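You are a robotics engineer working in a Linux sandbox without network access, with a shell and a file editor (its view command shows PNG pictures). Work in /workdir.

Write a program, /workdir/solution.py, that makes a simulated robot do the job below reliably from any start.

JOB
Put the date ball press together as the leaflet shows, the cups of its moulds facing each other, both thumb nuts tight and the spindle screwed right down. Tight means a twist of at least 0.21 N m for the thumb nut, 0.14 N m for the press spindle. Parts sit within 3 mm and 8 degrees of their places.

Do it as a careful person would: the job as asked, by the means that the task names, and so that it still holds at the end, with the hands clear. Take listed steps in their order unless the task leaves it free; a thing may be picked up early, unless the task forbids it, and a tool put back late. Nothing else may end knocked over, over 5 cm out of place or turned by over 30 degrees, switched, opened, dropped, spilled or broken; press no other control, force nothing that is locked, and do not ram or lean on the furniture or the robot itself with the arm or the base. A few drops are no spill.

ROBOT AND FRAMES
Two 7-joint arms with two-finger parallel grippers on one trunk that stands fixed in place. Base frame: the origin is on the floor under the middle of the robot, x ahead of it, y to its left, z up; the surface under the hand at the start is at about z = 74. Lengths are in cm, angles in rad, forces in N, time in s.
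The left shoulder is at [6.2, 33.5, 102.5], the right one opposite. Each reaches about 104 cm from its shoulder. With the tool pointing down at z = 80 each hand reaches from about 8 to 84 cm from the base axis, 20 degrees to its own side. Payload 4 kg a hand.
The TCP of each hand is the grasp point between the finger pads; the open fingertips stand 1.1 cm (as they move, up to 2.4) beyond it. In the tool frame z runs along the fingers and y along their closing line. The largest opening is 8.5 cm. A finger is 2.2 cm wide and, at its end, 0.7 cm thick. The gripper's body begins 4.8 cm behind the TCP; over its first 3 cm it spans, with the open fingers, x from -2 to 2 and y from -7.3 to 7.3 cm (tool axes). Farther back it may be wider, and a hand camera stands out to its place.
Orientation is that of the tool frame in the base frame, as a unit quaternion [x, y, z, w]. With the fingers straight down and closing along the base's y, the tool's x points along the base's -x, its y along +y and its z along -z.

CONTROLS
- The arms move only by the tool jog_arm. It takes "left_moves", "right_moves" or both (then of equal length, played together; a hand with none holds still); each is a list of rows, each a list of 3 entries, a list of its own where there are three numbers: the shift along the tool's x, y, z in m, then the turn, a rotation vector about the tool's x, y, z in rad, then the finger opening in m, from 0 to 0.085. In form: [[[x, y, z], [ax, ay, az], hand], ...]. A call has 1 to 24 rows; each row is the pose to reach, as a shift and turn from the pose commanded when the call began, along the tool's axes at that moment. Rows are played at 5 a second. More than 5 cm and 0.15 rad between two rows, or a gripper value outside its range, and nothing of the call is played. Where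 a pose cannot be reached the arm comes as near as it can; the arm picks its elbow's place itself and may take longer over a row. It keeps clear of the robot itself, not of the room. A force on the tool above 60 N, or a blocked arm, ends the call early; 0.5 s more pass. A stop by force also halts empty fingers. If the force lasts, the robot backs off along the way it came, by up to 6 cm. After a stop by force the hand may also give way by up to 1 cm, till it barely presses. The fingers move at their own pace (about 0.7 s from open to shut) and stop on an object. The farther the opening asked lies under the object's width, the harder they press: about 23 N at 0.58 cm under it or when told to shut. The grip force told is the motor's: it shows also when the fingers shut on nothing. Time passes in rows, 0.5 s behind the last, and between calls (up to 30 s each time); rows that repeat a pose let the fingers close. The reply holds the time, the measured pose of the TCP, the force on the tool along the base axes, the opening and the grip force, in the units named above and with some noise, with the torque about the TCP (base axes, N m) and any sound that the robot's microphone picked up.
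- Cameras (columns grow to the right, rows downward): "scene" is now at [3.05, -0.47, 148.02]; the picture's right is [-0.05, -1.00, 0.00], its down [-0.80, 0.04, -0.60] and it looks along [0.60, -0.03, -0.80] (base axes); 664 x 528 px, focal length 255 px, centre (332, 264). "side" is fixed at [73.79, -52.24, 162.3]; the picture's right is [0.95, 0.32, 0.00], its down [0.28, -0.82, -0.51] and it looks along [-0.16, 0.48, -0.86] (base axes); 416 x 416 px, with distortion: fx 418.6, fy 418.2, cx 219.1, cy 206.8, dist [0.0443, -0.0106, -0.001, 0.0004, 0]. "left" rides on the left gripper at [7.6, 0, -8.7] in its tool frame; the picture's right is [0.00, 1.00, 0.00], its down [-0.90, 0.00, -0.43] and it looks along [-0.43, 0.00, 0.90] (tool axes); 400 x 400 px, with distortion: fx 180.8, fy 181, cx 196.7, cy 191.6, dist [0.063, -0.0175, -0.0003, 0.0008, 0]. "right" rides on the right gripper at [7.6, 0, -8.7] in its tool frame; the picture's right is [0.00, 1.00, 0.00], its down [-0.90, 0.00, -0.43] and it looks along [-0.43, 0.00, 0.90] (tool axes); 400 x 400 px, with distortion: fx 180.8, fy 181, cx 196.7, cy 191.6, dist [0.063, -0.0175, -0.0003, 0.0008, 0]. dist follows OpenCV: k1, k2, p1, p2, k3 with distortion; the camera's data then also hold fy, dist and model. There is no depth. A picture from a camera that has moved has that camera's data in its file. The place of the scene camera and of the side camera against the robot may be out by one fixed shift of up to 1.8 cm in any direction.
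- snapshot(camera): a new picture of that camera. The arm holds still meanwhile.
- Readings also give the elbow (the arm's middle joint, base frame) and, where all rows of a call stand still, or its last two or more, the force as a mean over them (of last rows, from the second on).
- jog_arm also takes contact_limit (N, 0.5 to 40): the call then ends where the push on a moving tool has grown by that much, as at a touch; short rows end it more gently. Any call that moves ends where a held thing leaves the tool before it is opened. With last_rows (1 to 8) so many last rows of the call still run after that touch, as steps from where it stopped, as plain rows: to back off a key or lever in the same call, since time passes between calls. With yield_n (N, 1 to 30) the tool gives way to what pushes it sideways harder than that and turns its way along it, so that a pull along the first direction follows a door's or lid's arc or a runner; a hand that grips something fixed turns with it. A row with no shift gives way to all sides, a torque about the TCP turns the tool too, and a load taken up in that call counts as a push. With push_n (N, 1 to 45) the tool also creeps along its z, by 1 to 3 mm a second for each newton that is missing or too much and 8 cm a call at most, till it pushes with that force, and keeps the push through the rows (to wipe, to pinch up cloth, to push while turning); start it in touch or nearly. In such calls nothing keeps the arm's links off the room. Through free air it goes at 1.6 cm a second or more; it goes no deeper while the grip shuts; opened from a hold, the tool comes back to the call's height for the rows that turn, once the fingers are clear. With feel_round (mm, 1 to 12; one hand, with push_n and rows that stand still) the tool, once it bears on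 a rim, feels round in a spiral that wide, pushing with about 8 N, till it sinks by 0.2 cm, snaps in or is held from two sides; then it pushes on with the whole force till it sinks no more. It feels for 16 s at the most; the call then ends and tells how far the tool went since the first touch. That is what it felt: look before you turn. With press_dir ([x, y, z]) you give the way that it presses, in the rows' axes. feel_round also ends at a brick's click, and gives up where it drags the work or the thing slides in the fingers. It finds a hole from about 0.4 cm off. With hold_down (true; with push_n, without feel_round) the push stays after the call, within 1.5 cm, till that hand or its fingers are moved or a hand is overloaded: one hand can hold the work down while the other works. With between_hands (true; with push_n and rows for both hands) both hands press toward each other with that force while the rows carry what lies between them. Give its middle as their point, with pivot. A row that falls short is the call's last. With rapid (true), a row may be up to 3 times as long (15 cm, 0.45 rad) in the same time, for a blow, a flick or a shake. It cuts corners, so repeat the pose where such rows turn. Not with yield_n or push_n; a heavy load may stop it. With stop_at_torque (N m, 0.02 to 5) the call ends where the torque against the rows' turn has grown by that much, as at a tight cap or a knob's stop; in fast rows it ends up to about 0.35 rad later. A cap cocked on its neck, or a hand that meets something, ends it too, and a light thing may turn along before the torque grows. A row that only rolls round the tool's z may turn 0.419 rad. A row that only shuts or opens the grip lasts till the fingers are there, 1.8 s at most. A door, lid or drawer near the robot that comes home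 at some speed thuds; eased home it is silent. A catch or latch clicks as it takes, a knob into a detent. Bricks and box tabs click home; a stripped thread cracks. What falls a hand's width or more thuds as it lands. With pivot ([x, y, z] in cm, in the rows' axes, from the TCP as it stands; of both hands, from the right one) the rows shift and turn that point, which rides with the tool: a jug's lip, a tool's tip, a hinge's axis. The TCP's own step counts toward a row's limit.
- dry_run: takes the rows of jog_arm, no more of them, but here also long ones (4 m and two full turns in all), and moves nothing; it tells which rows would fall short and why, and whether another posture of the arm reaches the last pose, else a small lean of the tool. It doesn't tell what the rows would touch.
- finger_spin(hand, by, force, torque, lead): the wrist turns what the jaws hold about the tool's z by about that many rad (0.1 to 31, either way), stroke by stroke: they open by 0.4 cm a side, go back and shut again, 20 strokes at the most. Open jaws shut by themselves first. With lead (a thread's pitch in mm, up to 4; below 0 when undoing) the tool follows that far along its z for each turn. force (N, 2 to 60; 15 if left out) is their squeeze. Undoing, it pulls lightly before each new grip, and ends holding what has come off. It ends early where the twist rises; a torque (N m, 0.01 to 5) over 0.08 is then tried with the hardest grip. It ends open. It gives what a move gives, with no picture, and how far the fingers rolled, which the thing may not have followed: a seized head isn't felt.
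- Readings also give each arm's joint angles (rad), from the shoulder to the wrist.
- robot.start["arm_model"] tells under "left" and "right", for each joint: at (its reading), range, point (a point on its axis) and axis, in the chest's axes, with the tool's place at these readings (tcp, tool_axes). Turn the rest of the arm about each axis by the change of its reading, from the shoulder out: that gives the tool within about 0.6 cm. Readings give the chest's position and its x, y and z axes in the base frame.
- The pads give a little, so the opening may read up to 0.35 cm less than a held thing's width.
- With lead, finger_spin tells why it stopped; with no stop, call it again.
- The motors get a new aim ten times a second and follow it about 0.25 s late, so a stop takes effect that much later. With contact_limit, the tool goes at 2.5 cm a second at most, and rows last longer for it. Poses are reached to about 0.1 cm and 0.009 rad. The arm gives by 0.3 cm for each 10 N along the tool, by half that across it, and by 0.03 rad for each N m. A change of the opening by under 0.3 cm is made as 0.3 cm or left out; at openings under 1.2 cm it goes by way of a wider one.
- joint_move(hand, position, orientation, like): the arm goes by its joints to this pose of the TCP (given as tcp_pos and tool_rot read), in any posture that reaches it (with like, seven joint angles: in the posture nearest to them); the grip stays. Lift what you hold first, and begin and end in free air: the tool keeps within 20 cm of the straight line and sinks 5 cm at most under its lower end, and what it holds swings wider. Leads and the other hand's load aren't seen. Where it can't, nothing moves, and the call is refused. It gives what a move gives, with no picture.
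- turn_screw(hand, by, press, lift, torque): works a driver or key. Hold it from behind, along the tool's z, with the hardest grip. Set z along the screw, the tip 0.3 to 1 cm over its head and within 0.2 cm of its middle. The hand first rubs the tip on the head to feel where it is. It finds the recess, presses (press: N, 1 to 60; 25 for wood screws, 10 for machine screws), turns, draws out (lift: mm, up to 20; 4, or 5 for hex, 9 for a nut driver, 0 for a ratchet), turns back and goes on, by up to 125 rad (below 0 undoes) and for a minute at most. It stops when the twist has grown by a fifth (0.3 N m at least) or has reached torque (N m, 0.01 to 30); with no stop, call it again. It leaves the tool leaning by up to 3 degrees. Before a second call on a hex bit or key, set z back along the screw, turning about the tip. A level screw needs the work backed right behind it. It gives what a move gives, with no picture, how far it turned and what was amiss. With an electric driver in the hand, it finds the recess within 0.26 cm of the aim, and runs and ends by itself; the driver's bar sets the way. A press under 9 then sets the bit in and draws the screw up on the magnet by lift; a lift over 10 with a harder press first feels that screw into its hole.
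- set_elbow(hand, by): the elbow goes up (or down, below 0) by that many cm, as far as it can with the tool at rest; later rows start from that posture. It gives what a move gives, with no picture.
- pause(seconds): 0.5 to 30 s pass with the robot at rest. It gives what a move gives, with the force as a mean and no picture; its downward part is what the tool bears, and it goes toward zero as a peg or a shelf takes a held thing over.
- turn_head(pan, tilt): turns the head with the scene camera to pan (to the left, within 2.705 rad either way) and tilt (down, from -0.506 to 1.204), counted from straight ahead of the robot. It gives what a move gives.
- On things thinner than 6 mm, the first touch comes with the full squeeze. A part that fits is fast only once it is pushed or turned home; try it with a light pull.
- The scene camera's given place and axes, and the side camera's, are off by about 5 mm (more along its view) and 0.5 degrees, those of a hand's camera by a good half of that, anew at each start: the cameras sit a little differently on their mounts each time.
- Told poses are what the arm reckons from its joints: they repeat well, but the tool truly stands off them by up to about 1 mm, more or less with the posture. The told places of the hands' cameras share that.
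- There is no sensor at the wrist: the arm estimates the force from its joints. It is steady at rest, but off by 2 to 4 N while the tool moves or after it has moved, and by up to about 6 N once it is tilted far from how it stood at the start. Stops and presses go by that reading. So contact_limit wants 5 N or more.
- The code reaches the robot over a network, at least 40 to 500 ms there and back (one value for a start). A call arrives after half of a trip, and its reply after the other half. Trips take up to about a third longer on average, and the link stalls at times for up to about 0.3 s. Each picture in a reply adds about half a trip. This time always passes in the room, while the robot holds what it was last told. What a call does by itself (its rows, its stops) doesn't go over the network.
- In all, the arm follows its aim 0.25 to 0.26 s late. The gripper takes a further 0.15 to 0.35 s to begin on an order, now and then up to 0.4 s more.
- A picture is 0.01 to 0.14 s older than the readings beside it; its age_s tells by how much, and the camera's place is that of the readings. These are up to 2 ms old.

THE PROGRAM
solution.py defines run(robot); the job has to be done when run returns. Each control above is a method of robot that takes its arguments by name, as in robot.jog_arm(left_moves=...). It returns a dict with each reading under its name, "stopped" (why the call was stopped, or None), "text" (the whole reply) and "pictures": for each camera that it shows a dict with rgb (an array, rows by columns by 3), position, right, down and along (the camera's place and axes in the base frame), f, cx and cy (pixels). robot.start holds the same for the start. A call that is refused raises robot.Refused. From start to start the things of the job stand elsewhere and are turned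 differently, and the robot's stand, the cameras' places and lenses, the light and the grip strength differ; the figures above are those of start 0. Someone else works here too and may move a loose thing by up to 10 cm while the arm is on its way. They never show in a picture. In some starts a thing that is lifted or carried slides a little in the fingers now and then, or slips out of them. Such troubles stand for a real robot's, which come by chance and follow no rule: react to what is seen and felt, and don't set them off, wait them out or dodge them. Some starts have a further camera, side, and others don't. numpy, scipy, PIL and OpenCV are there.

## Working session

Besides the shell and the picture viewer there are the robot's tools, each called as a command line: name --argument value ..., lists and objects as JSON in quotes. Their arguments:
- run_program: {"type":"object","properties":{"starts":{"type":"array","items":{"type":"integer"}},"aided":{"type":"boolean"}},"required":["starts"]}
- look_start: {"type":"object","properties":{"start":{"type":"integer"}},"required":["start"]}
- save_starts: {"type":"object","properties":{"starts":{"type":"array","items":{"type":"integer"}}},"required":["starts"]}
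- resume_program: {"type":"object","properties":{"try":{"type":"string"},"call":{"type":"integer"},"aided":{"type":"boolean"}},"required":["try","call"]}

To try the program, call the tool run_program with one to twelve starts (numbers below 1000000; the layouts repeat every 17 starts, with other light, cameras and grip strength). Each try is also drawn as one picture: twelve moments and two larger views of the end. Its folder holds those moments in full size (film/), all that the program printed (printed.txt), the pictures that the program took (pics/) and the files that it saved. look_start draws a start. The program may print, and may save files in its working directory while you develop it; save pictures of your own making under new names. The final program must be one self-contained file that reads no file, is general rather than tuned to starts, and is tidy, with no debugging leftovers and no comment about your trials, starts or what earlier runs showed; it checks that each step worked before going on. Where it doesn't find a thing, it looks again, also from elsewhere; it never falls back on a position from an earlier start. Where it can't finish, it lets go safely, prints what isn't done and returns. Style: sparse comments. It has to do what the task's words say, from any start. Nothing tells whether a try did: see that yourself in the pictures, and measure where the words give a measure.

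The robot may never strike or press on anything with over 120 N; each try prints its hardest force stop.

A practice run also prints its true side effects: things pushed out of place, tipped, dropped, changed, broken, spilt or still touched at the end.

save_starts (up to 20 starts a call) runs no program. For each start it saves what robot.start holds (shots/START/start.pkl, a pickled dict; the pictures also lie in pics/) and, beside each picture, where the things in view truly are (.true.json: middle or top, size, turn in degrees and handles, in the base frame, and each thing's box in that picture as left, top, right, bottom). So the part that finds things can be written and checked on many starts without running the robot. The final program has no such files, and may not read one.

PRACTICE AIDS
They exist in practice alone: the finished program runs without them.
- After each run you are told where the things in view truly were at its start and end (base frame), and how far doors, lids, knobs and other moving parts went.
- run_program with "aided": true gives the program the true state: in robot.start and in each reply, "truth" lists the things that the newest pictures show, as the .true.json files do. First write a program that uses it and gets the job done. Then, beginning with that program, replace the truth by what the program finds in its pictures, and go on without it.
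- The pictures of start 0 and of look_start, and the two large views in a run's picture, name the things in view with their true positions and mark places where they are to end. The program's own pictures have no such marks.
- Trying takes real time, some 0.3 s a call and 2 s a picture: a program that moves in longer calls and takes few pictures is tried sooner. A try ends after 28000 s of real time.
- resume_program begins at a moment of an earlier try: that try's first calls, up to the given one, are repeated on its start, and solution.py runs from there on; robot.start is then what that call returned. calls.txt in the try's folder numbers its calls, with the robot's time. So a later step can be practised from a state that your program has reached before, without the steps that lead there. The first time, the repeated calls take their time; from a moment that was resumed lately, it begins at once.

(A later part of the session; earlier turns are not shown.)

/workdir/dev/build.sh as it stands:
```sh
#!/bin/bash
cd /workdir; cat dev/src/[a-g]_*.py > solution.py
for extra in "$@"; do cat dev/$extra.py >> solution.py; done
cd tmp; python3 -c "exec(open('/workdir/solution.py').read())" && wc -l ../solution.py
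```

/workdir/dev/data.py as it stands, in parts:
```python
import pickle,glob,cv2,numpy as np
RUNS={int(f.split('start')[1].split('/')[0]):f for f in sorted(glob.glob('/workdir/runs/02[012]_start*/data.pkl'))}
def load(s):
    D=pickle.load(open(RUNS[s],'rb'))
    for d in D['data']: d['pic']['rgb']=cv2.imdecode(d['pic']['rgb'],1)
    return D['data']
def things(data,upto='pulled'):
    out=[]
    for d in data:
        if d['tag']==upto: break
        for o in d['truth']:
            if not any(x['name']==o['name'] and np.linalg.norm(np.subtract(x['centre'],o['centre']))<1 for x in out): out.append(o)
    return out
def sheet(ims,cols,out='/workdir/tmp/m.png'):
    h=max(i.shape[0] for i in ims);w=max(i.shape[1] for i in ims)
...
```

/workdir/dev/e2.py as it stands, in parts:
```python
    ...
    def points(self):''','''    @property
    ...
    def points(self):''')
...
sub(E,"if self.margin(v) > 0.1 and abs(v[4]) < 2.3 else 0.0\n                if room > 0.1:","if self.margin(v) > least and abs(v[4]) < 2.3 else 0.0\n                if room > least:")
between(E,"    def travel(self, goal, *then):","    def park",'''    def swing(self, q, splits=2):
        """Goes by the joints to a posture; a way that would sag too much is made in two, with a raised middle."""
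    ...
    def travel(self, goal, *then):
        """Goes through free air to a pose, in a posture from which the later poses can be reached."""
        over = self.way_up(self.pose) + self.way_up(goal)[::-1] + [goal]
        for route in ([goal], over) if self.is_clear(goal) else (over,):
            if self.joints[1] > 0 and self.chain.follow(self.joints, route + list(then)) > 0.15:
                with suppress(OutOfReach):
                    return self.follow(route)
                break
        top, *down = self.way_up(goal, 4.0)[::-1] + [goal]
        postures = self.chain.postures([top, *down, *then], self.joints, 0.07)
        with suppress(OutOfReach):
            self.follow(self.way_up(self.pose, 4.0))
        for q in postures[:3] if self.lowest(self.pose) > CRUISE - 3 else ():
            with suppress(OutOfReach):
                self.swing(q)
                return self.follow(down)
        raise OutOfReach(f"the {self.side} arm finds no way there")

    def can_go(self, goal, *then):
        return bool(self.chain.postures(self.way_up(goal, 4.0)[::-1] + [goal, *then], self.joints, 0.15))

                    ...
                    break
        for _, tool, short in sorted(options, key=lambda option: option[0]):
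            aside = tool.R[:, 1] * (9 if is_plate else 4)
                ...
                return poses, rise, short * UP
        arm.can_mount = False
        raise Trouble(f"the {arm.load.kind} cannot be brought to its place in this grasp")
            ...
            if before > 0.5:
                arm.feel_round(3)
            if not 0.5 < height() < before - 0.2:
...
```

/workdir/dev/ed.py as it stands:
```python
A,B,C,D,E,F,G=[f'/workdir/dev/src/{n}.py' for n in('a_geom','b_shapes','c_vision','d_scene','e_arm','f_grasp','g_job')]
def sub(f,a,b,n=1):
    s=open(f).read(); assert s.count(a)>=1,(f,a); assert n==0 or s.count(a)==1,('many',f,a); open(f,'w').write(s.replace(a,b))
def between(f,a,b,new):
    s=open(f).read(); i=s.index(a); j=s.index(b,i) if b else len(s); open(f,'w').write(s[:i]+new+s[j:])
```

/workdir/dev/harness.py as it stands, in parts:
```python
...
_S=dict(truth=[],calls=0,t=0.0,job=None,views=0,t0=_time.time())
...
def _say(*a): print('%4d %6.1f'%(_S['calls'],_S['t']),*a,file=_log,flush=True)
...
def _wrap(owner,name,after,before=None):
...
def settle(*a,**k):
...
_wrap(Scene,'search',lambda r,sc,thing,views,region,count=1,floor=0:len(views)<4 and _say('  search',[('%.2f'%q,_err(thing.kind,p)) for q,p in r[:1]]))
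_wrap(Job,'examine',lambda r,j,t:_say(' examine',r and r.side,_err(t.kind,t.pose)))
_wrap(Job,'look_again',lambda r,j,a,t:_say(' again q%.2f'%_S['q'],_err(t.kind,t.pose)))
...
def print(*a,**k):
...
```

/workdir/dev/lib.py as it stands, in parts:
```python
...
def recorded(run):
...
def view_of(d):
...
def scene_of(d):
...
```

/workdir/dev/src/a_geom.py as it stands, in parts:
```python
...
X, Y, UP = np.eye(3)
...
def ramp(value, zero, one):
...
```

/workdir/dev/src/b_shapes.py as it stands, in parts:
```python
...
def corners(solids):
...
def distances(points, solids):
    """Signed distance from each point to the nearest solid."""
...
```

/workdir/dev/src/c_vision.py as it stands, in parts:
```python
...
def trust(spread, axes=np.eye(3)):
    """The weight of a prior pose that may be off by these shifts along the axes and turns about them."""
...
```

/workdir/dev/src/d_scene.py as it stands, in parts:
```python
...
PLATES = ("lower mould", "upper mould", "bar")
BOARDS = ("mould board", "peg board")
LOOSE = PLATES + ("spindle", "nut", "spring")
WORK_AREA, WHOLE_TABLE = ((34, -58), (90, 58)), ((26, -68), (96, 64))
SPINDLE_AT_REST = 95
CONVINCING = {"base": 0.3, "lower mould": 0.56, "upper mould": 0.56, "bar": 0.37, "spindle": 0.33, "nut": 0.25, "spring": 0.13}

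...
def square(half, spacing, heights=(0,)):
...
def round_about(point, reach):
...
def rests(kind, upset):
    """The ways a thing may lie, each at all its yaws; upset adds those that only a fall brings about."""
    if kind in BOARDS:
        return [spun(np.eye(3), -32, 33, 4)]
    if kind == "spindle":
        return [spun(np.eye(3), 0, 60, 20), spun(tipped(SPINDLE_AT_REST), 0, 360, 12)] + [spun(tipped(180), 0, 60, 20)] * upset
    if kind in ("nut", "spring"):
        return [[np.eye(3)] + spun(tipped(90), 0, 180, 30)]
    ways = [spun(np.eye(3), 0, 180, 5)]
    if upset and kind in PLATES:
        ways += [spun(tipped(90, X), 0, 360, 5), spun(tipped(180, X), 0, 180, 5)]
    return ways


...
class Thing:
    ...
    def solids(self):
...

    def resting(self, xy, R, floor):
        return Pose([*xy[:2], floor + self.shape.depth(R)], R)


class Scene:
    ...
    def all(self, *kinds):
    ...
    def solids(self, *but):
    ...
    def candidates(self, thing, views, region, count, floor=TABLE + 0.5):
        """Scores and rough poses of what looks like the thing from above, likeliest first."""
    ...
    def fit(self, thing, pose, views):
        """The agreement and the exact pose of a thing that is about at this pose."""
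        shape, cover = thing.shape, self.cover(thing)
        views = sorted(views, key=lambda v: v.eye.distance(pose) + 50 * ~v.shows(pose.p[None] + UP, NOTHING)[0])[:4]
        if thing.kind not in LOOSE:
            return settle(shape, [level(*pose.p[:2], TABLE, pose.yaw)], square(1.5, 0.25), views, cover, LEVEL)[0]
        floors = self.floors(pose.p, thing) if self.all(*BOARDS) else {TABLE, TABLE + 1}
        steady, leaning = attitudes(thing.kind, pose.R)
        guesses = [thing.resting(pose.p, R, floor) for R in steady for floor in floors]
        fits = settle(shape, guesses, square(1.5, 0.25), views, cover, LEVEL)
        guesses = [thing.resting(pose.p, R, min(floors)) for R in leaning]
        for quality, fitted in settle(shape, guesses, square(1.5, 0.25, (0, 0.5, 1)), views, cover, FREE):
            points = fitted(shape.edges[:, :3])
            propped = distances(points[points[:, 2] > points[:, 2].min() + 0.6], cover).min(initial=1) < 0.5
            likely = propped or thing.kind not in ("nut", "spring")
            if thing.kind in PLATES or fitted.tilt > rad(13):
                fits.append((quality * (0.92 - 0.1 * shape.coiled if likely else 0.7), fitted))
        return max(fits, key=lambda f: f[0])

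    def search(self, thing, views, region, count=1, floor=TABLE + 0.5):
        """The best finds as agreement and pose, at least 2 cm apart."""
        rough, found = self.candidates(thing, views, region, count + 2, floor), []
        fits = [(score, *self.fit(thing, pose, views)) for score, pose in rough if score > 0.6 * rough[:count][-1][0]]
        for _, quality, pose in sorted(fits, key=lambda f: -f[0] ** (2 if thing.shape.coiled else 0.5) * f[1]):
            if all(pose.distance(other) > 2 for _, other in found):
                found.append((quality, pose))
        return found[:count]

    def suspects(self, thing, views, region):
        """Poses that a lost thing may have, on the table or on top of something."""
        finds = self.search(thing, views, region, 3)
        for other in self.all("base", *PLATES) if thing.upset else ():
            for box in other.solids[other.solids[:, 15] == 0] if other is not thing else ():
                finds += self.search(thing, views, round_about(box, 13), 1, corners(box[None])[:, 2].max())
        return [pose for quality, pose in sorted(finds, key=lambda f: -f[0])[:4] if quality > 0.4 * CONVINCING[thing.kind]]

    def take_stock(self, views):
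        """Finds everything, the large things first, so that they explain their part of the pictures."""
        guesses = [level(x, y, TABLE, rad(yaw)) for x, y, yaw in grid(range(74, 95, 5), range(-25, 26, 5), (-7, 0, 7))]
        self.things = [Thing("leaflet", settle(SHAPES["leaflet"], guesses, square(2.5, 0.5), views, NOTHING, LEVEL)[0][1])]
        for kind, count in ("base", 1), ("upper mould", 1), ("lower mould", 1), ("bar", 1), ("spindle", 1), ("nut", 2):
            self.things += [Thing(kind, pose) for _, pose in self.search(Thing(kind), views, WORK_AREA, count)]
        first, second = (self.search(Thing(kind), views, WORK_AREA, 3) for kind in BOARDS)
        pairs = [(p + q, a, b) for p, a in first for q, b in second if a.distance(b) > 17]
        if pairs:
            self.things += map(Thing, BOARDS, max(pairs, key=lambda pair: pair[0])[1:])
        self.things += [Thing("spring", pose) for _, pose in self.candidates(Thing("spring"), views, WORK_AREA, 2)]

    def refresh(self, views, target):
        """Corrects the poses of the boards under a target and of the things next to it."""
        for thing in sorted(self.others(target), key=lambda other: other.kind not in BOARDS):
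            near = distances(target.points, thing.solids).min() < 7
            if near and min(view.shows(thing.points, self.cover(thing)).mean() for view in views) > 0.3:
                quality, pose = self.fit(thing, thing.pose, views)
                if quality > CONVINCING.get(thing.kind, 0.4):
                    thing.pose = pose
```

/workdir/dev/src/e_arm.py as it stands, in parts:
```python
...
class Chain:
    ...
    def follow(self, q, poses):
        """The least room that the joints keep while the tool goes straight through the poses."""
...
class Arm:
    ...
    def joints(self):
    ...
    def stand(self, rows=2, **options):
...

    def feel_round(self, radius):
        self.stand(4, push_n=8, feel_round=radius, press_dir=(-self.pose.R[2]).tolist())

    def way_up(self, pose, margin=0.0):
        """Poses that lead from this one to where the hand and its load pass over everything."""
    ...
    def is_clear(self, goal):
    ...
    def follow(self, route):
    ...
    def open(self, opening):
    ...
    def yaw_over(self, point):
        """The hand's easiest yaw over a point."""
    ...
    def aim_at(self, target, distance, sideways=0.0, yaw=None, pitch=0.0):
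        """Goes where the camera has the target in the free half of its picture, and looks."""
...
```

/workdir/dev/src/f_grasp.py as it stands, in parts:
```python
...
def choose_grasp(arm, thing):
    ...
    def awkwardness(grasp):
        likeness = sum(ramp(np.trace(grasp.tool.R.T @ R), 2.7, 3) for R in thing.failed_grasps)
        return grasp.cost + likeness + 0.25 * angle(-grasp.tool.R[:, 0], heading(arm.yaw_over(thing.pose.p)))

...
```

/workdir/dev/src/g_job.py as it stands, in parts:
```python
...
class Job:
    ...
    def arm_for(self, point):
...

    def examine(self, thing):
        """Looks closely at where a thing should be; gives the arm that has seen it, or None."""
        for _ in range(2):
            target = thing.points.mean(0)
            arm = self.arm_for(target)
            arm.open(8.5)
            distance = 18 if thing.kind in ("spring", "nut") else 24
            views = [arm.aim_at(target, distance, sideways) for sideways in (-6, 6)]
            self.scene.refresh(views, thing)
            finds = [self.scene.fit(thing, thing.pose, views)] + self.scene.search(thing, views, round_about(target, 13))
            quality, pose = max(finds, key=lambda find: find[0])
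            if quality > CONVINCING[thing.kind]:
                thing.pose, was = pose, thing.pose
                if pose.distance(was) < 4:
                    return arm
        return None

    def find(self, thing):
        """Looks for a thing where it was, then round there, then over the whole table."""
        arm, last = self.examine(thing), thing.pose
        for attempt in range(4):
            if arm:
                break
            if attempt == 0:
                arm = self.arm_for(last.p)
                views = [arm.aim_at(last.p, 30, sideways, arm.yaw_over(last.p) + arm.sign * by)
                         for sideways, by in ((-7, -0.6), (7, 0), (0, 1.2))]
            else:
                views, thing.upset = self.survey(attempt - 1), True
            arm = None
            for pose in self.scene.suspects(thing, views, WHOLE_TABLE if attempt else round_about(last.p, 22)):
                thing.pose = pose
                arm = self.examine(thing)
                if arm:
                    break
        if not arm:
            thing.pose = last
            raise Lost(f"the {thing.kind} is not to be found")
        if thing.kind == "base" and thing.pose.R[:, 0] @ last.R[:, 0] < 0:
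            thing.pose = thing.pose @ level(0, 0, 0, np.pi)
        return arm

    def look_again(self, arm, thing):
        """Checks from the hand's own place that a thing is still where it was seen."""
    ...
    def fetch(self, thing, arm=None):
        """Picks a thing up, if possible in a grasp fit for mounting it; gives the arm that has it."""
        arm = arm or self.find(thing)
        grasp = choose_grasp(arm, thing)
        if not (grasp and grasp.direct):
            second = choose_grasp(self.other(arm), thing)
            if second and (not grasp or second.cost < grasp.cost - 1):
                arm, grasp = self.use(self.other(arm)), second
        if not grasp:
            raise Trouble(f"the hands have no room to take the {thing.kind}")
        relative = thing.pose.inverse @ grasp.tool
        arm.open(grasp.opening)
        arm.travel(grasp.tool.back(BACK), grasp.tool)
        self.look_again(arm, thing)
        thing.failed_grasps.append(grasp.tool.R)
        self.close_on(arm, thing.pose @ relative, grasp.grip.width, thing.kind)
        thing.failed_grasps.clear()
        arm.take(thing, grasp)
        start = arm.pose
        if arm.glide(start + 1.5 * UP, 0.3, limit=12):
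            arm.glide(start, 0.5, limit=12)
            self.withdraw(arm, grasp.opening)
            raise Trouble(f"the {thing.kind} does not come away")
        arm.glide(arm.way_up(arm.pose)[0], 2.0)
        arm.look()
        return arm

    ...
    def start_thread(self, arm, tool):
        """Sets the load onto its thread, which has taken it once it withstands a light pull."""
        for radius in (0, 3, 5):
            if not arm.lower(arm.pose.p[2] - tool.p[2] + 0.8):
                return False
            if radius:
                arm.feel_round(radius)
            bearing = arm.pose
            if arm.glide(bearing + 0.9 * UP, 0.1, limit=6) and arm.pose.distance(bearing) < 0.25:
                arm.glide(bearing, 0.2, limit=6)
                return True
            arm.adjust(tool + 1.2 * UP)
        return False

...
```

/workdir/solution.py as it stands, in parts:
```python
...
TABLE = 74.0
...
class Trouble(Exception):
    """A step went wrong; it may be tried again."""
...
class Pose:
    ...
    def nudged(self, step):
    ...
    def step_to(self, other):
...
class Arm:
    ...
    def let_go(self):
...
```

```bash
cd /workdir && python3 - <<'E'
import re,glob
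for f in sorted(glob.glob('runs/025_start*/log.txt')):
    L=open(f).read().split('\n'); kind=''
    for i,l in enumerate(L):
        if ' ADD ' in l: kind=l.split()[3]
        if ' hold q' in l: hold=l
        if 'start_thread' in l:
            seq=[]
            for m in L[i+1:]:
                if 'threaded' in m: break
                p=re.search(r'\[\s*([-\d.]+)\s+([-\d.]+)\s+([-\d.]+)\s*\]',m)
                if p: seq.append(('F' if 'feel' in m else '')+'%s:%s'%(m.split()[0],p.group(3)))
            e=re.findall(r'\[([^\]]*)\]',hold); b=re.findall(r'\[([^\]]*)\]',l)
            import numpy as np
            h=np.array(e[0].split(),float); he=np.array(e[2].split(),float); be=np.array(b[1].split(),float)
            print(f[14:16],kind[:4],'hold',h,'rel',np.round(he-be,2),hold.split()[-1],l.split('dyaw')[1].split()[0],' '.join(seq),m.split()[3])
E
```

```text
36 nut hold [0.1  0.   1.83] rel [ 0.04  0.07 -0.06] t0/0 -0.5 285:88.76 288:88.76 F289:88.65 290:88.65 True
36 nut hold [0.01 0.   1.82] rel [-0.11  0.09 -0.07] t0/0 0.0 341:88.76 342:88.77 True
36 spin hold [-0.03  0.    1.08] rel [ 0.06  0.04 -0.1 ] t0/0 0.0 391:90.98 392:90.99 True
37 nut hold [0.01 0.   1.82] rel [-0.12  0.   -0.08] t0/0 -0.1 345:88.7 346:88.7 True
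37 nut hold [0.03 0.   2.12] rel [-0.16 -0.05 -0.29] t0/2 -0.1 392:88.59 397:88.85 F398:88.57 399:88.57 True
37 spin hold [0.48 0.   1.5 ] rel [-0.2  -0.05 -0.01] t0/1 -0.2 450:90.13 454:90.15 F455:90.04 456:90.03 True
39 nut hold [0.01 0.   1.83] rel [-0.08 -0.07 -0.03] t0/0 -0.5 305:88.82 309:88.95 F310:88.71 311:88.7 True
39 nut hold [-0.07  0.    1.81] rel [ 0.02 -0.13 -0.1 ] t0/0 -0.3 361:88.73 366:88.75 F367:88.67 368:88.67 True
39 spin hold [0.03 0.   1.14] rel [-0.12 -0.18 -0.04] t0/1 -0.4 420:91.12 424:91.1 F425:91.01 426:90.98 True
40 nut hold [0.01 0.   1.85] rel [-0.03  0.   -0.09] t0/0 -0.1 324:88.77 327:88.77 F328:88.63 329:88.63 True
40 nut hold [0.02 0.   1.87] rel [ 0.01 -0.06 -0.12] t0/0 -0.3 374:88.75 375:88.77 True
40 spin hold [-0.    0.    1.09] rel [-0.06  0.02 -0.08] t0/1 -0.3 436:90.34 437:90.35 True
42 nut hold [0.01 0.   1.83] rel [-0.08 -0.04 -0.09] t0/0 -0.1 295:88.76 296:88.76 True
42 nut hold [0.03 0.   1.81] rel [-0.08 -0.01  0.  ] t0/0 0.1 350:88.75 355:88.92 F356:88.8 361:88.78 F362:88.76 False
42 nut hold [0.03 0.   1.81] rel [-0.12 -0.11 -0.12] t0/1 0.2 381:88.74 382:88.77 True
42 spin hold [-0.02  0.    1.49] rel [ 0.07 -0.01 -0.4 ] t0/5 -0.1 437:92.17 442:91.92 F443:90.54 448:90.52 F449:90.52 450:90.45 True
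44 nut hold [-0.53  0.    1.92] rel [-0.11  0.19 -0.25] t0/2 -0.7 324:88.77 328:88.93 F329:88.72 334:88.7 F335:88.5 336:88.5 True
44 nut hold [0.04 0.   1.89] rel [-0.07  0.09 -0.21] t0/0 -0.4 386:88.73 391:88.72 F392:88.67 393:88.7 True
44 spin hold [-0.   0.   1.1] rel [-0.16  0.03 -0.25] t0/3 -0.2 443:91.96 448:91.22 F449:90.25 450:90.25 True
45 nut hold [0.03 0.   1.94] rel [ 0.11  0.03 -0.12] t0/1 -0.2 296:88.84 301:88.83 F302:88.77 307:89.15 F308:88.75 False
45 nut hold [0.03 0.   1.94] rel [ 0.05 -0.05 -0.25] t0/1 0.5 325:88.74 330:88.75 F331:88.6 332:88.6 True
45 nut hold [0.06 0.   1.87] rel [ 0.   -0.1  -0.09] t0/0 -0.0 382:88.83 383:88.84 True
45 spin hold [0.04 0.   1.12] rel [0.   0.01 0.15] t0/1 -0.7 431:90.46 433:90.47 F434:90.43 435:90.46 True
46 nut hold [0.01 0.   1.86] rel [-0.13 -0.01 -0.05] t0/0 -0.4 356:88.79 357:88.81 True
46 nut hold [0.06 0.   1.82] rel [-0.1  -0.05 -0.04] t0/0 -0.4 404:88.78 409:88.8 F410:88.7 411:88.7 True
46 spin hold [0.1  0.   1.12] rel [-0.24  0.07 -0.21] t0/3 -0.3 461:91.77 466:90.73 F467:90.07 468:90.08 True
47 nut hold [0.03 0.   1.88] rel [-0.03 -0.07 -0.07] t0/1 0.2 299:88.8 300:89.17 304:88.83 F305:88.73 306:88.74 True
47 nut hold [-0.01  0.    1.81] rel [ 0.01 -0.13 -0.1 ] t0/1 0.0 353:88.74 354:89.09 358:88.74 F359:88.69 360:88.69 True
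47 spin hold [0.01 0.   1.06] rel [-0.09 -0.12 -0.07] t0/1 0.1 409:90.42 410:90.42 True
49 nut hold [-0.51  0.    1.87] rel [ 0.19  0.13 -0.03] t0/5 -0.3 298:89.3 303:89.15 F304:88.82 305:88.82 True
49 nut hold [0.02 0.   1.84] rel [-0.01  0.07 -0.16] t0/1 -0.4 358:88.76 363:88.76 F364:88.7 365:88.7 True
49 spin hold [0.02 0.   1.15] rel [ 0.03  0.19 -0.07] t0/0 -0.1 417:91.05 418:91.07 True
```

```bash
cd /workdir/dev && cat > e3.py <<'E'
from ed import *
sub(D,'((26, -68), (96, 64))','((29, -68), (91, 64))')
sub(D,'"spring": 0.13}','"spring": 0.28}')
sub(D,'''        return max(fits, key=lambda f: f[0])

''','''        quality, pose = max(fits, key=lambda f: f[0])
        if shape.coiled:
            outlined = settle(thing.outline, [pose], square(0.3, 0.1), views, cover, trust([0.3, 0.3, 0.05, 0.05, 0.05, 0.1]))[0][0]
            quality = np.sqrt(max(quality, 0) * outlined)
        overlap = -distances(pose(shape.edges[:, :3]), self.solids(*self.all(*BOARDS, *SMALL))).min()
        return quality * (0.4 if thing.kind in SMALL and overlap > 0.35 else 1), pose

''')
sub(D,'''LOOSE = PLATES + ("spindle", "nut", "spring")''','''SMALL = ("nut", "spring")
LOOSE = PLATES + SMALL + ("spindle",)''')
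sub(D,'    if kind in ("nut", "spring"):','    if kind in SMALL:')
sub(D,'thing.kind not in ("nut", "spring")','thing.kind not in SMALL')
sub(G,'18 if thing.kind in ("spring", "nut") else 24','18 if thing.kind in SMALL else 24')
sub(D,'if score > 0.6 * rough[:count][-1][0]]','if score > 0.6 * rough[:count][-1][0]]')
between(D,'        finds = self.search(thing, views, region, 3)','    def take_stock','''        low, high = self.search(thing, views, region, 4), []
        for other in self.all("base", *PLATES) if thing.upset else ():
            for box in other.solids[other.solids[:, 15] == 0] if other is not thing else ():
                high += self.search(thing, views, round_about(box, 13), 1, corners(box[None])[:, 2].max())
        finds = low + sorted(high, key=lambda f: -f[0])[:2]
        return [pose for quality, pose in finds if quality > 0.4 * CONVINCING[thing.kind]]

''')
sub(D,'self.candidates(Thing("spring"), views, WORK_AREA, 2)]','self.search(Thing("spring"), views, WORK_AREA, 2)]')
between(G,'    def examine(self, thing)','    def find(','''    def examine(self, thing, strictness=1.0):
        """Looks closely at where a thing should be; gives the arm that has seen it, or None."""
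        for swing in (0, 1.2):
            target = thing.points.mean(0)
            arm = self.arm_for(target)
            arm.open(8.5)
            distance, yaw = 18 if thing.kind in SMALL else 24, arm.yaw_over(target) + swing * arm.sign
            views = [arm.aim_at(target, distance, sideways, yaw) for sideways in (-6, 6)]
            self.scene.refresh(views, thing)
            finds = [self.scene.fit(thing, thing.pose, views)] + self.scene.search(thing, views, round_about(target, 13))
            quality, pose = max(((q * thing.credit(pose), pose) for q, pose in finds), key=lambda find: find[0])
            if quality > strictness * CONVINCING[thing.kind]:
                thing.pose, was = pose, thing.pose
                if pose.distance(was) < 4:
                    return arm
            elif quality < 0.5 * CONVINCING[thing.kind]:
                break
        return None

''')
sub(G,'''                thing.pose = pose
                arm = self.examine(thing)
''','''                thing.pose = pose
                arm = self.examine(thing, min(1.15 - 0.15 * attempt, 1))
''')
sub(D,'''    def resting(self''','''    def credit(self, pose):
        """Falls with each grasp that has failed at this place."""
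        return 0.88 ** sum(tool.distance(pose) < 4 for tool in self.failed_grasps)

    def resting(self''')
sub(G,'''        self.look_again(arm, thing)
        thing.failed_grasps.append(grasp.tool.R)
''','''        thing.failed_grasps.append(grasp.tool)
        self.look_again(arm, thing)
''')
sub(F,'sum(ramp(np.trace(grasp.tool.R.T @ R), 2.7, 3) for R in thing.failed_grasps)','sum(ramp(np.trace(grasp.tool.R.T @ tool.R), 2.7, 3) for tool in thing.failed_grasps if tool.distance(thing.pose) < 4)')
# threads: push harder
sub(E,'''    def feel_round(self, radius):
        self.stand(4, push_n=8,''','''    def feel_round(self, radius, push):
        self.stand(4, push_n=push,''')
sub(G,'arm.feel_round(3)','arm.feel_round(3, 8)')
sub(G,'for radius in (0, 3, 5):','for radius in (2, 3, 5):')
sub(G,'''            if radius:
                arm.feel_round(radius)
''','''            arm.feel_round(radius, 13)
''')
# way_in: stay in the present posture if possible
between(G,'''        for _, tool, short in sorted(options''','        arm.can_mount = False','''        for is_possible in (arm.can_glide, arm.can_go):
            for _, tool, short in sorted(options, key=lambda option: option[0]):
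                aside = tool.R[:, 1] * (9 if is_plate else 4)
                poses = [tool + shift for shift in (rise + aside + 1.5 * UP, rise - aside + 1.5 * UP, rise, short * UP)]
                if is_possible(*poses):
                    return poses, rise, short * UP
''')
between(E,'    def travel(self','        top, *down =','''    def way_over(self, goal):
        return self.way_up(self.pose) + self.way_up(goal)[::-1] + [goal]

    def travel(self, goal, *then):
        """Goes through free air to a pose, in a posture from which the later poses can be reached."""
        for route in ([goal], self.way_over(goal)) if self.is_clear(goal) else (self.way_over(goal),):
            if self.joints[1] > 0 and self.chain.follow(self.joints, route + list(then)) > 0.15:
                with suppress(OutOfReach):
                    return self.follow(route)
                break
''')
sub(E,'''    def can_go(self''','''    def can_glide(self, goal, *then):
        """Whether the poses can be reached without a change of posture."""
        return self.joints[1] > 0 and self.chain.follow(self.joints, self.way_over(goal) + list(then)) > 0.25

    def can_go(self''')
E
python e3.py && sed -i "s/_wrap(Job,'examine',lambda r,j,t:/_wrap(Job,'examine',lambda r,j,t,*a:/" harness.py && ./build.sh harness && cat > t28.py <<'E'
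# stock springs with the new search + lost-spring replays
from lib import *
import os
from multiprocessing import Pool
def job(run):
    calls=[int(l.split()[0]) for l in open('/workdir/runs/%s/log.txt'%run) if ' stock ' in l]
    R=recorded(run); c=calls[-1]
    ds=[d for d in R if d['call']<=c][-8:]; nxt=[d for d in R if d['call']>c][0]
    views=[view_of(d) for d in ds]; sc=scene_of(nxt); sc.things=[t for t in sc.things if t.kind!='spring']
    T=[np.array(o['centre']) for d in ds for o in d['truth'] if o['name']=='coil spring']
    f=sc.search(Thing('spring'),views,WORK_AREA,2)
    return run+' '+' '.join('q%.2f e%.1f'%(q,min(np.linalg.norm(p.p-t) for t in T)) for q,p in f)+' apart %.0f'%f[0][1].distance(f[-1][1])
if __name__=='__main__':
    runs=sorted(r for r in os.listdir('/workdir/runs') if r[:3] in('024','025'))
    with Pool(2) as p: print('\n'.join(p.map(job,runs,1)))
    R=recorded('025_start41'); ds=[d for d in R if 180<d['call']<=192]; print([(d['call'],d['side']) for d in ds])
E
OMP_NUM_THREADS=1 python t28.py
```

```text
1777 ../solution.py
024_start34 q0.51 e0.1 q0.22 e0.4 apart 20
024_start35 q0.30 e0.9 q0.28 e1.0 apart 7
024_start36 q0.40 e0.1 q0.33 e0.1 apart 13
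024_start37 q0.40 e0.2 q0.17 e2.1 apart 14
024_start38 q0.56 e0.2 q0.25 e0.0 apart 26
024_start39 q0.42 e0.2 q0.21 e1.7 apart 13
024_start40 q0.32 e0.1 q0.12 e2.2 apart 12
024_start41 q0.27 e0.3 q0.31 e0.2 apart 10
024_start44 q0.39 e0.1 q0.34 e2.1 apart 20
024_start47 q0.49 e0.6 q0.37 e0.1 apart 13
024_start48 q0.35 e0.2 q0.34 e0.3 apart 25
024_start50 q0.33 e1.2 q0.27 e2.0 apart 19
025_start36 q0.39 e0.1 q0.35 e0.2 apart 13
025_start37 q0.36 e0.2 q0.15 e2.2 apart 14
025_start39 q0.48 e0.2 q0.27 e1.7 apart 12
025_start40 q0.37 e0.1 q0.14 e2.2 apart 12
025_start41 q0.28 e0.1 q0.24 e0.4 apart 9
025_start42 q0.43 e0.2 q0.33 e0.3 apart 9
025_start43 q0.41 e0.2 q0.23 e0.1 apart 16
025_start44 q0.41 e0.1 q0.33 e2.1 apart 20
025_start45 q0.31 e0.2 q0.21 e2.0 apart 9
025_start46 q0.40 e0.1 q0.38 e0.6 apart 7
025_start47 q0.50 e0.4 q0.40 e0.2 apart 13
025_start49 q0.40 e2.3 q0.36 e0.2 apart 8
[(184, 'left'), (188, 'left'), (190, 'left'), (192, 'left')]
```

```bash
cd /workdir/dev && cat >> harness.py <<'E'

# ---- practice only: let parts fall on their way, to exercise the recovery
_MODE=open('/workdir/dev/mode.txt').read().split() if _os.path.exists('/workdir/dev/mode.txt') else []
if _MODE[:1]==['drop']:
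    _rng=np.random.default_rng(int(_time.time()*1e3)%2**31); _D=dict(step=-1,left=None)
    def _took(r,arm,thing,grasp):
        J=_S['job']
        if _D['step']!=J.done:
            _D['step']=J.done; _D['left']=_rng.uniform(5,60) if _rng.random()<float(_MODE[1]) else None
    _wrap(Arm,'take',_took); _glide=Arm.glide
    def _dropping(arm,goal,stride=3.5,limit=None):
        if arm.load and _D['left'] is not None and not limit:
            d=arm.pose.distance(goal)
            if d>_D['left']:
                s=_D['left']/d; _D['left']=None; _glide(arm,arm.pose.nudged(arm.pose.step_to(goal)*s),stride)
                thing=arm.let_go(); arm.open(min(arm.gap+2,8.5)); arm.stand(2)
                _say('DROP',thing.kind,thing.pose.p)
                thing.pose,thing.upset=thing.resting(thing.pose.p,thing.pose.R,TABLE),True
                raise Trouble('dropped on purpose')
            _D['left']-=d
        return _glide(arm,goal,stride,limit)
    Arm.glide=_dropping
    _wrap(Job,'push_home',None,lambda *a:_D.update(left=None)); _wrap(Job,'start_thread',None,lambda *a:_D.update(left=None))
E
echo "drop 0.7" > mode.txt; ./build.sh harness; python -c "import ast;ast.parse(open('../solution.py').read())"
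```

```text
1800 ../solution.py
```

run_program --starts '[34,35,36,37,38,41,42,43,44,46,48,50]' --aided true

```text
start 34: the program ran to its end; ended at 1784 s after 514 calls; force stops 0; side effects: none; picture: runs/026_start34/film.png
truly, at the start (base frame, cm): press base middle [61.5, -7.7, 80.1], turned 156.0 degrees; lower mould middle [48.8, 25.6, 75.8], turned -47.0 degrees; upper mould middle [66.0, 25.4, 76.2], turned -92.0 degrees; bridge bar middle [74.2, 31.4, 76.1], turned -106.0 degrees; coil spring middle [57.8, -24.3, 76.2], turned -5.0 degrees; coil spring middle [71.7, -38.3, 76.2], turned -29.0 degrees; thumb nut middle [72.1, -23.5, 75.7], turned -24.0 degrees; thumb nut middle [67.3, -34.9, 75.7], turned 83.0 degrees; press spindle middle [60.0, -29.3, 78.3], turned 83.0 degrees; peg board middle [67.4, -30.3, 75.6], turned -97.0 degrees; mould board middle [65.7, 25.4, 74.5], turned -92.0 degrees
truly, at the end (base frame, cm): press base middle [47.9, -2.7, 80.1], turned 159.0 degrees; lower mould middle [47.9, -2.8, 76.9], turned 159.0 degrees; upper mould middle [47.9, -2.8, 81.6], turned -21.0 degrees; bridge bar middle [47.9, -2.8, 84.9], turned -21.0 degrees; coil spring middle [40.7, 0.1, 79.2], turned -1.0 degrees; coil spring middle [55.2, -5.6, 79.2], turned -30.0 degrees; thumb nut middle [55.2, -5.5, 85.9], turned -42.0 degrees; thumb nut middle [40.6, 0.1, 85.9], turned 73.0 degrees; press spindle middle [47.9, -2.8, 86.3], turned 66.0 degrees; peg board middle [67.4, -30.3, 75.6], turned -97.0 degrees; mould board middle [65.7, 25.4, 74.5], turned -92.0 degrees

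start 35: the program ran to its end; ended at 1752 s after 591 calls; force stops 0; side effects: press upper was dropped, not set down; press nut0 was dropped, not set down; press screw was dropped, not set down; press bridge was dropped, not set down; picture: runs/026_start35/film.png
truly, at the start (base frame, cm): press base middle [67.8, 4.9, 80.1], turned -177.0 degrees; lower mould middle [47.9, 33.8, 75.9], turned 180.0 degrees; upper mould middle [63.3, 33.4, 76.2], turned 79.0 degrees; bridge bar middle [76.7, 36.2, 75.9], turned -126.0 degrees; coil spring middle [73.5, -24.5, 76.2], turned 29.0 degrees; coil spring middle [78.7, -19.9, 74.9], turned 88.0 degrees; thumb nut middle [67.3, -14.5, 75.7], turned 63.0 degrees; thumb nut middle [62.7, -19.4, 75.7], turned -114.0 degrees; press spindle middle [54.0, -15.1, 77.5], turned 140.0 degrees; mould board middle [62.5, 31.5, 74.5], turned -93.0 degrees; peg board middle [63.9, -17.9, 75.6], turned -92.0 degrees
truly, at the end (base frame, cm): press base middle [48.4, 2.8, 80.1], turned -173.0 degrees; lower mould middle [48.4, 2.8, 76.9], turned -173.0 degrees; upper mould middle [48.4, 2.8, 81.6], turned 7.0 degrees; bridge bar middle [48.4, 2.8, 84.9], turned -173.0 degrees; coil spring middle [56.2, 3.7, 79.2], turned -46.0 degrees; coil spring middle [40.6, 1.9, 79.2], turned 91.0 degrees; thumb nut middle [40.7, 1.9, 85.9], turned 14.0 degrees; thumb nut middle [56.2, 3.8, 85.9], turned -139.0 degrees; press spindle middle [48.4, 2.8, 86.3], turned -74.0 degrees; mould board middle [62.5, 31.5, 74.5], turned -93.0 degrees

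start 36: the program ran to its end; ended at 1755 s after 557 calls; force stops 0; side effects: none; picture: runs/026_start36/film.png
truly, at the start (base frame, cm): press base middle [68.0, 1.9, 80.1], turned -140.0 degrees; lower mould middle [45.8, 29.4, 75.6], turned -113.0 degrees; upper mould middle [63.7, 28.4, 76.2], turned -89.0 degrees; bridge bar middle [57.8, 26.7, 76.1], turned 96.0 degrees; coil spring middle [72.0, -14.7, 75.2], turned -41.0 degrees; coil spring middle [69.4, -27.4, 76.2], turned 42.0 degrees; thumb nut middle [67.8, -20.1, 75.7], turned 121.0 degrees; thumb nut middle [64.2, -25.6, 75.7], turned -74.0 degrees; press spindle middle [57.7, -23.0, 78.3], turned 85.0 degrees; peg board middle [65.2, -23.7, 75.6], turned -95.0 degrees; mould board middle [63.4, 28.4, 74.5], turned -89.0 degrees; leaflet middle [91.9, 5.8, 87.3], turned -91.0 degrees
truly, at the end (base frame, cm): press base middle [48.4, 0.3, 80.1], turned -177.0 degrees; lower mould middle [48.4, 0.3, 76.9], turned -177.0 degrees; upper mould middle [48.4, 0.3, 81.6], turned -177.0 degrees; bridge bar middle [48.4, 0.2, 84.9], turned -177.0 degrees; coil spring middle [40.6, -0.1, 79.2], turned -89.0 degrees; coil spring middle [56.2, 0.6, 79.2], turned 72.0 degrees; thumb nut middle [40.6, -0.1, 85.9], turned 73.0 degrees; thumb nut middle [56.1, 0.6, 85.9], turned 144.0 degrees; press spindle middle [48.4, 0.2, 86.3], turned 78.0 degrees; mould board middle [63.4, 28.4, 74.5], turned -89.0 degrees; peg board middle [65.2, -23.7, 75.6], turned -95.0 degrees

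start 37: the program ran to its end; ended at 1589 s after 575 calls; force stops 0; side effects: press lower was dropped, not set down; press nut0 was dropped, not set down; press bridge was dropped, not set down; picture: runs/026_start37/film.png
truly, at the start (base frame, cm): press base middle [60.0, 0.2, 80.1], turned 111.0 degrees; lower mould middle [42.2, 24.9, 75.8], turned 156.0 degrees; upper mould middle [59.6, 26.0, 76.2], turned -88.0 degrees; bridge bar middle [73.8, 34.3, 75.8], turned -120.0 degrees; coil spring middle [74.1, -20.7, 74.9], turned 90.0 degrees; coil spring middle [66.4, -33.4, 75.2], turned -107.0 degrees; thumb nut middle [63.2, -14.7, 75.3], turned -101.0 degrees; thumb nut middle [56.2, -25.6, 75.7], turned 167.0 degrees; press spindle middle [48.4, -22.7, 77.5], turned -10.0 degrees; peg board middle [59.5, -24.0, 75.6], turned -90.0 degrees; mould board middle [59.3, 26.0, 74.5], turned -88.0 degrees
truly, at the end (base frame, cm): press base middle [47.9, -0.4, 80.1], turned 161.0 degrees; lower mould middle [47.8, -0.3, 76.9], turned 162.0 degrees; upper mould middle [47.8, -0.3, 81.6], turned -19.0 degrees; bridge bar middle [47.9, -0.4, 84.9], turned 162.0 degrees; coil spring middle [55.2, -2.8, 79.2], turned -107.0 degrees; coil spring middle [40.5, 2.1, 79.2], turned -113.0 degrees; thumb nut middle [55.3, -2.9, 85.9], turned -115.0 degrees; thumb nut middle [40.5, 2.1, 85.9], turned 135.0 degrees; press spindle middle [47.9, -0.4, 86.3], turned -30.0 degrees; mould board middle [59.3, 26.0, 74.5], turned -88.0 degrees; peg board middle [59.5, -24.0, 75.6], turned -90.0 degrees

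start 38: the program ran to its end; ended at 1717 s after 588 calls; force stops 0; side effects: press lower was dropped, not set down; press nut0 was dropped, not set down; press upper was dropped, not set down; picture: runs/026_start38/film.png
truly, at the start (base frame, cm): press base middle [62.6, -5.0, 80.1], turned 74.0 degrees; lower mould middle [50.0, 25.0, 75.8], turned -9.0 degrees; upper mould middle [66.2, 24.3, 76.2], turned -98.0 degrees; bridge bar middle [78.5, 16.0, 75.8], turned -94.0 degrees; coil spring middle [50.6, -25.6, 75.2], turned 0.0 degrees; coil spring middle [75.8, -32.0, 76.2], turned 70.0 degrees; thumb nut middle [60.5, -23.3, 75.7], turned 23.0 degrees; thumb nut middle [64.7, -38.5, 74.9], turned 13.0 degrees; press spindle middle [57.0, -29.0, 78.3], turned 90.0 degrees; peg board middle [64.5, -29.0, 75.6], turned -90.0 degrees; mould board middle [65.9, 24.4, 74.5], turned -98.0 degrees
truly, at the end (base frame, cm): press base middle [47.7, 0.7, 80.1], turned 6.0 degrees; lower mould middle [47.8, 0.7, 76.9], turned 6.0 degrees; upper mould middle [47.8, 0.7, 81.6], turned -174.0 degrees; bridge bar middle [47.8, 0.7, 84.9], turned -174.0 degrees; coil spring middle [55.4, 1.5, 79.2], turned 6.0 degrees; coil spring middle [39.9, -0.1, 79.2], turned 68.0 degrees; thumb nut middle [55.5, 1.5, 85.9], turned -14.0 degrees; thumb nut middle [40.0, -0.1, 85.9], turned 70.0 degrees; press spindle middle [47.8, 0.7, 86.3], turned 93.0 degrees; peg board middle [64.5, -29.0, 75.6], turned -90.0 degrees; mould board middle [65.9, 24.4, 74.5], turned -98.0 degrees

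start 41: the program ran to its end; ended at 400 s after 170 calls; force stops 0; side effects: press lower on the floor; picture: runs/026_start41/film.png
truly, at the start (base frame, cm): press base middle [69.4, 9.0, 80.1], turned -176.0 degrees; lower mould middle [49.2, 30.3, 75.9], turned 166.0 degrees; upper mould middle [63.9, 29.5, 76.2], turned -88.0 degrees; bridge bar middle [70.9, 36.1, 76.1], turned -78.0 degrees; coil spring middle [74.7, -26.5, 75.2], turned -168.0 degrees; coil spring middle [70.3, -18.1, 76.2], turned -142.0 degrees; thumb nut middle [65.5, -13.3, 75.7], turned 95.0 degrees; thumb nut middle [66.1, -27.1, 74.9], turned -153.0 degrees; press spindle middle [54.6, -20.2, 77.5], turned 60.0 degrees; mould board middle [63.6, 29.4, 74.5], turned -88.0 degrees; peg board middle [63.8, -17.8, 75.6], turned -85.0 degrees
truly, at the end (base frame, cm): press base middle [47.4, 2.4, 80.1], turned -162.0 degrees; lower mould middle [8.5, 32.6, 1.1], turned -65.0 degrees; upper mould middle [63.9, 29.5, 76.2], turned -88.0 degrees; bridge bar middle [70.9, 36.1, 76.1], turned -78.0 degrees; coil spring middle [74.7, -26.5, 75.2], turned -168.0 degrees; coil spring middle [70.3, -18.1, 76.2], turned -142.0 degrees; thumb nut middle [65.5, -13.3, 75.7], turned 95.0 degrees; thumb nut middle [66.1, -27.1, 74.9], turned -153.0 degrees; press spindle middle [54.6, -20.2, 77.5], turned 60.0 degrees; mould board middle [63.6, 29.4, 74.5], turned -88.0 degrees

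start 42: the program ran to its end; ended at 1899 s after 607 calls; force stops 0; side effects: press upper was dropped, not set down; press lower was dropped, not set down; press nut0 was dropped, not set down; press bridge was dropped, not set down; press screw was dropped, not set down; picture: runs/026_start42/film.png
truly, at the start (base frame, cm): press base middle [56.7, 10.8, 80.1], turned -56.0 degrees; lower mould middle [45.3, 44.3, 75.8], turned 15.0 degrees; upper mould middle [61.5, 40.1, 76.2], turned -101.0 degrees; bridge bar middle [72.3, 48.1, 76.1], turned -82.0 degrees; coil spring middle [63.7, -15.3, 76.2], turned -14.0 degrees; coil spring middle [72.3, -17.5, 76.2], turned 26.0 degrees; thumb nut middle [58.6, -11.1, 75.7], turned 164.0 degrees; thumb nut middle [63.1, -20.3, 75.7], turned 62.0 degrees; press spindle middle [48.4, -15.3, 77.5], turned -146.0 degrees; peg board middle [59.5, -12.9, 75.6], turned -81.0 degrees; mould board middle [61.2, 40.1, 74.5], turned -101.0 degrees
truly, at the end (base frame, cm): press base middle [48.3, 4.9, 80.1], turned -6.0 degrees; lower mould middle [48.3, 4.9, 76.9], turned -6.0 degrees; upper mould middle [48.3, 4.9, 81.6], turned 174.0 degrees; bridge bar middle [48.4, 5.0, 84.9], turned -6.0 degrees; coil spring middle [56.1, 4.1, 79.2], turned 0.0 degrees; coil spring middle [40.5, 5.7, 79.2], turned 34.0 degrees; thumb nut middle [40.5, 5.7, 85.9], turned 66.0 degrees; thumb nut middle [56.0, 4.1, 85.9], turned 44.0 degrees; press spindle middle [48.4, 5.0, 86.3], turned 30.0 degrees; mould board middle [61.2, 40.1, 74.5], turned -101.0 degrees

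start 43: the program ran to its end; ended at 1951 s after 649 calls; force stops 0; side effects: press upper was dropped, not set down; press nut0 was dropped, not set down; press screw was dropped, not set down; picture: runs/026_start43/film.png
truly, at the start (base frame, cm): press base middle [69.3, 5.2, 80.1], turned 91.0 degrees; lower mould middle [50.1, 33.3, 75.9], turned -140.0 degrees; upper mould middle [65.4, 34.6, 76.2], turned -78.0 degrees; bridge bar middle [73.4, 36.3, 76.1], turned -78.0 degrees; coil spring middle [76.3, -18.1, 76.2], turned -25.0 degrees; coil spring middle [60.6, -14.9, 76.2], turned 137.0 degrees; thumb nut middle [68.1, -15.1, 75.7], turned 74.0 degrees; thumb nut middle [65.7, -24.3, 75.7], turned -25.0 degrees; press spindle middle [54.7, -18.8, 77.4], turned 34.0 degrees; mould board middle [65.1, 34.5, 74.5], turned -78.0 degrees; peg board middle [64.1, -17.5, 75.6], turned -89.0 degrees
truly, at the end (base frame, cm): press base middle [47.8, 9.1, 80.1], turned 162.0 degrees; lower mould middle [47.8, 9.2, 76.9], turned 162.0 degrees; upper mould middle [47.8, 9.2, 81.6], turned -18.0 degrees; bridge bar middle [47.8, 9.1, 84.9], turned -18.0 degrees; coil spring middle [40.4, 11.4, 79.2], turned 69.0 degrees; coil spring middle [55.3, 6.8, 79.2], turned 149.0 degrees; thumb nut middle [55.2, 6.8, 85.9], turned -19.0 degrees; thumb nut middle [40.4, 11.5, 85.9], turned -41.0 degrees; press spindle middle [47.8, 9.1, 86.3], turned -18.0 degrees; mould board middle [65.1, 34.7, 74.5], turned -78.0 degrees

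start 44: the program ran to its end; ended at 1251 s after 461 calls; force stops 0; side effects: press nut1 was dropped, not set down; press upper was dropped, not set down; press lower was dropped, not set down; picture: runs/026_start44/film.png
truly, at the start (base frame, cm): press base middle [62.5, -0.5, 80.1], turned -99.0 degrees; lower mould middle [42.9, 28.1, 75.8], turned -17.0 degrees; upper mould middle [60.5, 29.0, 76.2], turned -94.0 degrees; bridge bar middle [74.2, 20.0, 75.5], turned 80.0 degrees; coil spring middle [44.5, -24.2, 74.9], turned -89.0 degrees; coil spring middle [66.9, -24.7, 76.2], turned 84.0 degrees; thumb nut middle [62.4, -19.4, 75.7], turned 5.0 degrees; thumb nut middle [61.3, -33.8, 74.9], turned 76.0 degrees; press spindle middle [59.3, -23.6, 77.5], turned 40.0 degrees; peg board middle [59.6, -24.2, 75.6], turned -89.0 degrees; mould board middle [60.2, 29.0, 74.5], turned -94.0 degrees; leaflet middle [88.7, -1.5, 87.3], turned -92.0 degrees
truly, at the end (base frame, cm): press base middle [48.3, 1.9, 80.1], turned -167.0 degrees; lower mould middle [48.2, 1.9, 76.9], turned 12.0 degrees; upper mould middle [48.2, 1.9, 81.6], turned -167.0 degrees; bridge bar middle [48.2, 1.9, 84.9], turned 13.0 degrees; coil spring middle [55.9, 3.7, 79.2], turned -29.0 degrees; coil spring middle [40.6, 0.1, 79.2], turned -80.0 degrees; thumb nut middle [62.4, -19.4, 75.7], turned 5.0 degrees; thumb nut middle [59.3, -25.8, 75.7], turned -68.0 degrees; press spindle middle [59.3, -23.6, 77.5], turned 40.0 degrees; mould board middle [60.2, 29.0, 74.5], turned -94.0 degrees; peg board middle [59.6, -24.2, 75.6], turned -89.0 degrees

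start 46: the program ran to its end; ended at 1990 s after 703 calls; force stops 0; side effects: press nut0 was dropped, not set down; press screw was dropped, not set down; picture: runs/026_start46/film.png
truly, at the start (base frame, cm): press base middle [63.7, -5.4, 80.1], turned 4.0 degrees; lower mould middle [48.0, 26.9, 75.7], turned 82.0 degrees; upper mould middle [63.1, 21.4, 76.2], turned -110.0 degrees; bridge bar middle [75.0, 27.2, 76.1], turned 77.0 degrees; coil spring middle [73.4, -31.6, 76.2], turned 19.0 degrees; coil spring middle [77.4, -37.2, 74.9], turned -101.0 degrees; thumb nut middle [65.5, -26.4, 75.7], turned 78.0 degrees; thumb nut middle [65.6, -38.5, 75.7], turned 91.0 degrees; press spindle middle [53.4, -29.9, 77.5], turned 23.0 degrees; mould board middle [62.8, 21.5, 74.5], turned -110.0 degrees; peg board middle [64.1, -30.7, 75.6], turned -102.0 degrees
truly, at the end (base frame, cm): press base middle [47.9, -2.2, 80.1], turned -14.0 degrees; lower mould middle [48.0, -2.1, 76.9], turned 166.0 degrees; upper mould middle [48.0, -2.1, 81.6], turned 166.0 degrees; bridge bar middle [48.0, -2.2, 84.9], turned 166.0 degrees; coil spring middle [40.4, -0.2, 79.2], turned 60.0 degrees; coil spring middle [55.5, -4.2, 79.2], turned -151.0 degrees; thumb nut middle [40.4, -0.3, 85.9], turned 82.0 degrees; thumb nut middle [55.5, -4.1, 85.9], turned 44.0 degrees; press spindle middle [48.0, -2.2, 86.3], turned -45.0 degrees; peg board middle [64.1, -30.7, 75.6], turned -102.0 degrees; mould board middle [62.8, 21.5, 74.5], turned -110.0 degrees

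start 48: the program ran to its end; ended at 630 s after 222 calls; force stops 0; side effects: none; picture: runs/026_start48/film.png
truly, at the start (base frame, cm): press base middle [60.6, -3.8, 80.1], turned 177.0 degrees; lower mould middle [50.3, 22.1, 76.1], turned -93.0 degrees; upper mould middle [57.0, 19.9, 76.2], turned -97.0 degrees; bridge bar middle [70.0, 19.5, 76.1], turned -53.0 degrees; coil spring middle [44.3, -23.9, 74.9], turned -89.0 degrees; coil spring middle [68.8, -29.0, 76.2], turned 23.0 degrees; thumb nut middle [61.8, -19.6, 75.2], turned -57.0 degrees; thumb nut middle [62.1, -34.5, 75.7], turned 23.0 degrees; press spindle middle [52.0, -29.0, 78.3], turned 90.0 degrees; peg board middle [59.5, -29.0, 75.6], turned -90.0 degrees; mould board middle [58.8, 21.6, 74.5], turned -93.0 degrees
truly, at the end (base frame, cm): press base middle [47.8, -1.4, 80.1], turned 171.0 degrees; lower mould middle [47.9, -1.5, 76.9], turned -8.0 degrees; upper mould middle [57.0, 19.9, 76.2], turned -97.0 degrees; bridge bar middle [70.0, 19.5, 76.1], turned -53.0 degrees; coil spring middle [46.1, -19.6, 74.9], turned -50.0 degrees; coil spring middle [68.8, -29.0, 76.2], turned 23.0 degrees; thumb nut middle [61.8, -19.6, 75.2], turned -57.0 degrees; thumb nut middle [62.1, -34.5, 75.7], turned 23.0 degrees; press spindle middle [52.0, -29.0, 78.3], turned 90.0 degrees; peg board middle [59.5, -29.0, 75.6], turned -90.0 degrees; mould board middle [58.8, 21.6, 74.5], turned -93.0 degrees

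start 50: the program ran to its end; ended at 1696 s after 596 calls; force stops 0; side effects: press nut0 was dropped, not set down; press lower was dropped, not set down; picture: runs/026_start50/film.png
truly, at the start (base frame, cm): press base middle [64.7, -4.4, 80.1], turned 72.0 degrees; lower mould middle [50.5, 21.4, 75.9], turned 73.0 degrees; upper mould middle [64.4, 22.2, 76.2], turned -90.0 degrees; bridge bar middle [78.0, 22.7, 75.8], turned -97.0 degrees; coil spring middle [74.5, -40.3, 74.9], turned -177.0 degrees; coil spring middle [76.7, -21.1, 76.2], turned -65.0 degrees; thumb nut middle [66.1, -26.3, 75.7], turned 32.0 degrees; thumb nut middle [68.5, -38.7, 75.3], turned -8.0 degrees; press spindle middle [57.1, -28.3, 78.3], turned 88.0 degrees; peg board middle [64.6, -28.6, 75.6], turned -92.0 degrees; mould board middle [64.1, 22.2, 74.5], turned -90.0 degrees
truly, at the end (base frame, cm): press base middle [48.1, 0.5, 80.1], turned 3.0 degrees; lower mould middle [48.1, 0.5, 76.9], turned 3.0 degrees; upper mould middle [48.1, 0.4, 81.6], turned -177.0 degrees; bridge bar middle [48.1, 0.4, 84.9], turned -177.0 degrees; coil spring middle [55.8, 0.8, 79.2], turned -137.0 degrees; coil spring middle [40.3, 0.1, 79.2], turned 57.0 degrees; thumb nut middle [55.9, 0.8, 85.9], turned 120.0 degrees; thumb nut middle [40.3, 0.1, 85.9], turned 106.0 degrees; press spindle middle [48.1, 0.4, 86.3], turned 90.0 degrees; peg board middle [64.6, -28.6, 75.6], turned -92.0 degrees; mould board middle [64.1, 22.2, 74.5], turned -90.0 degrees
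```

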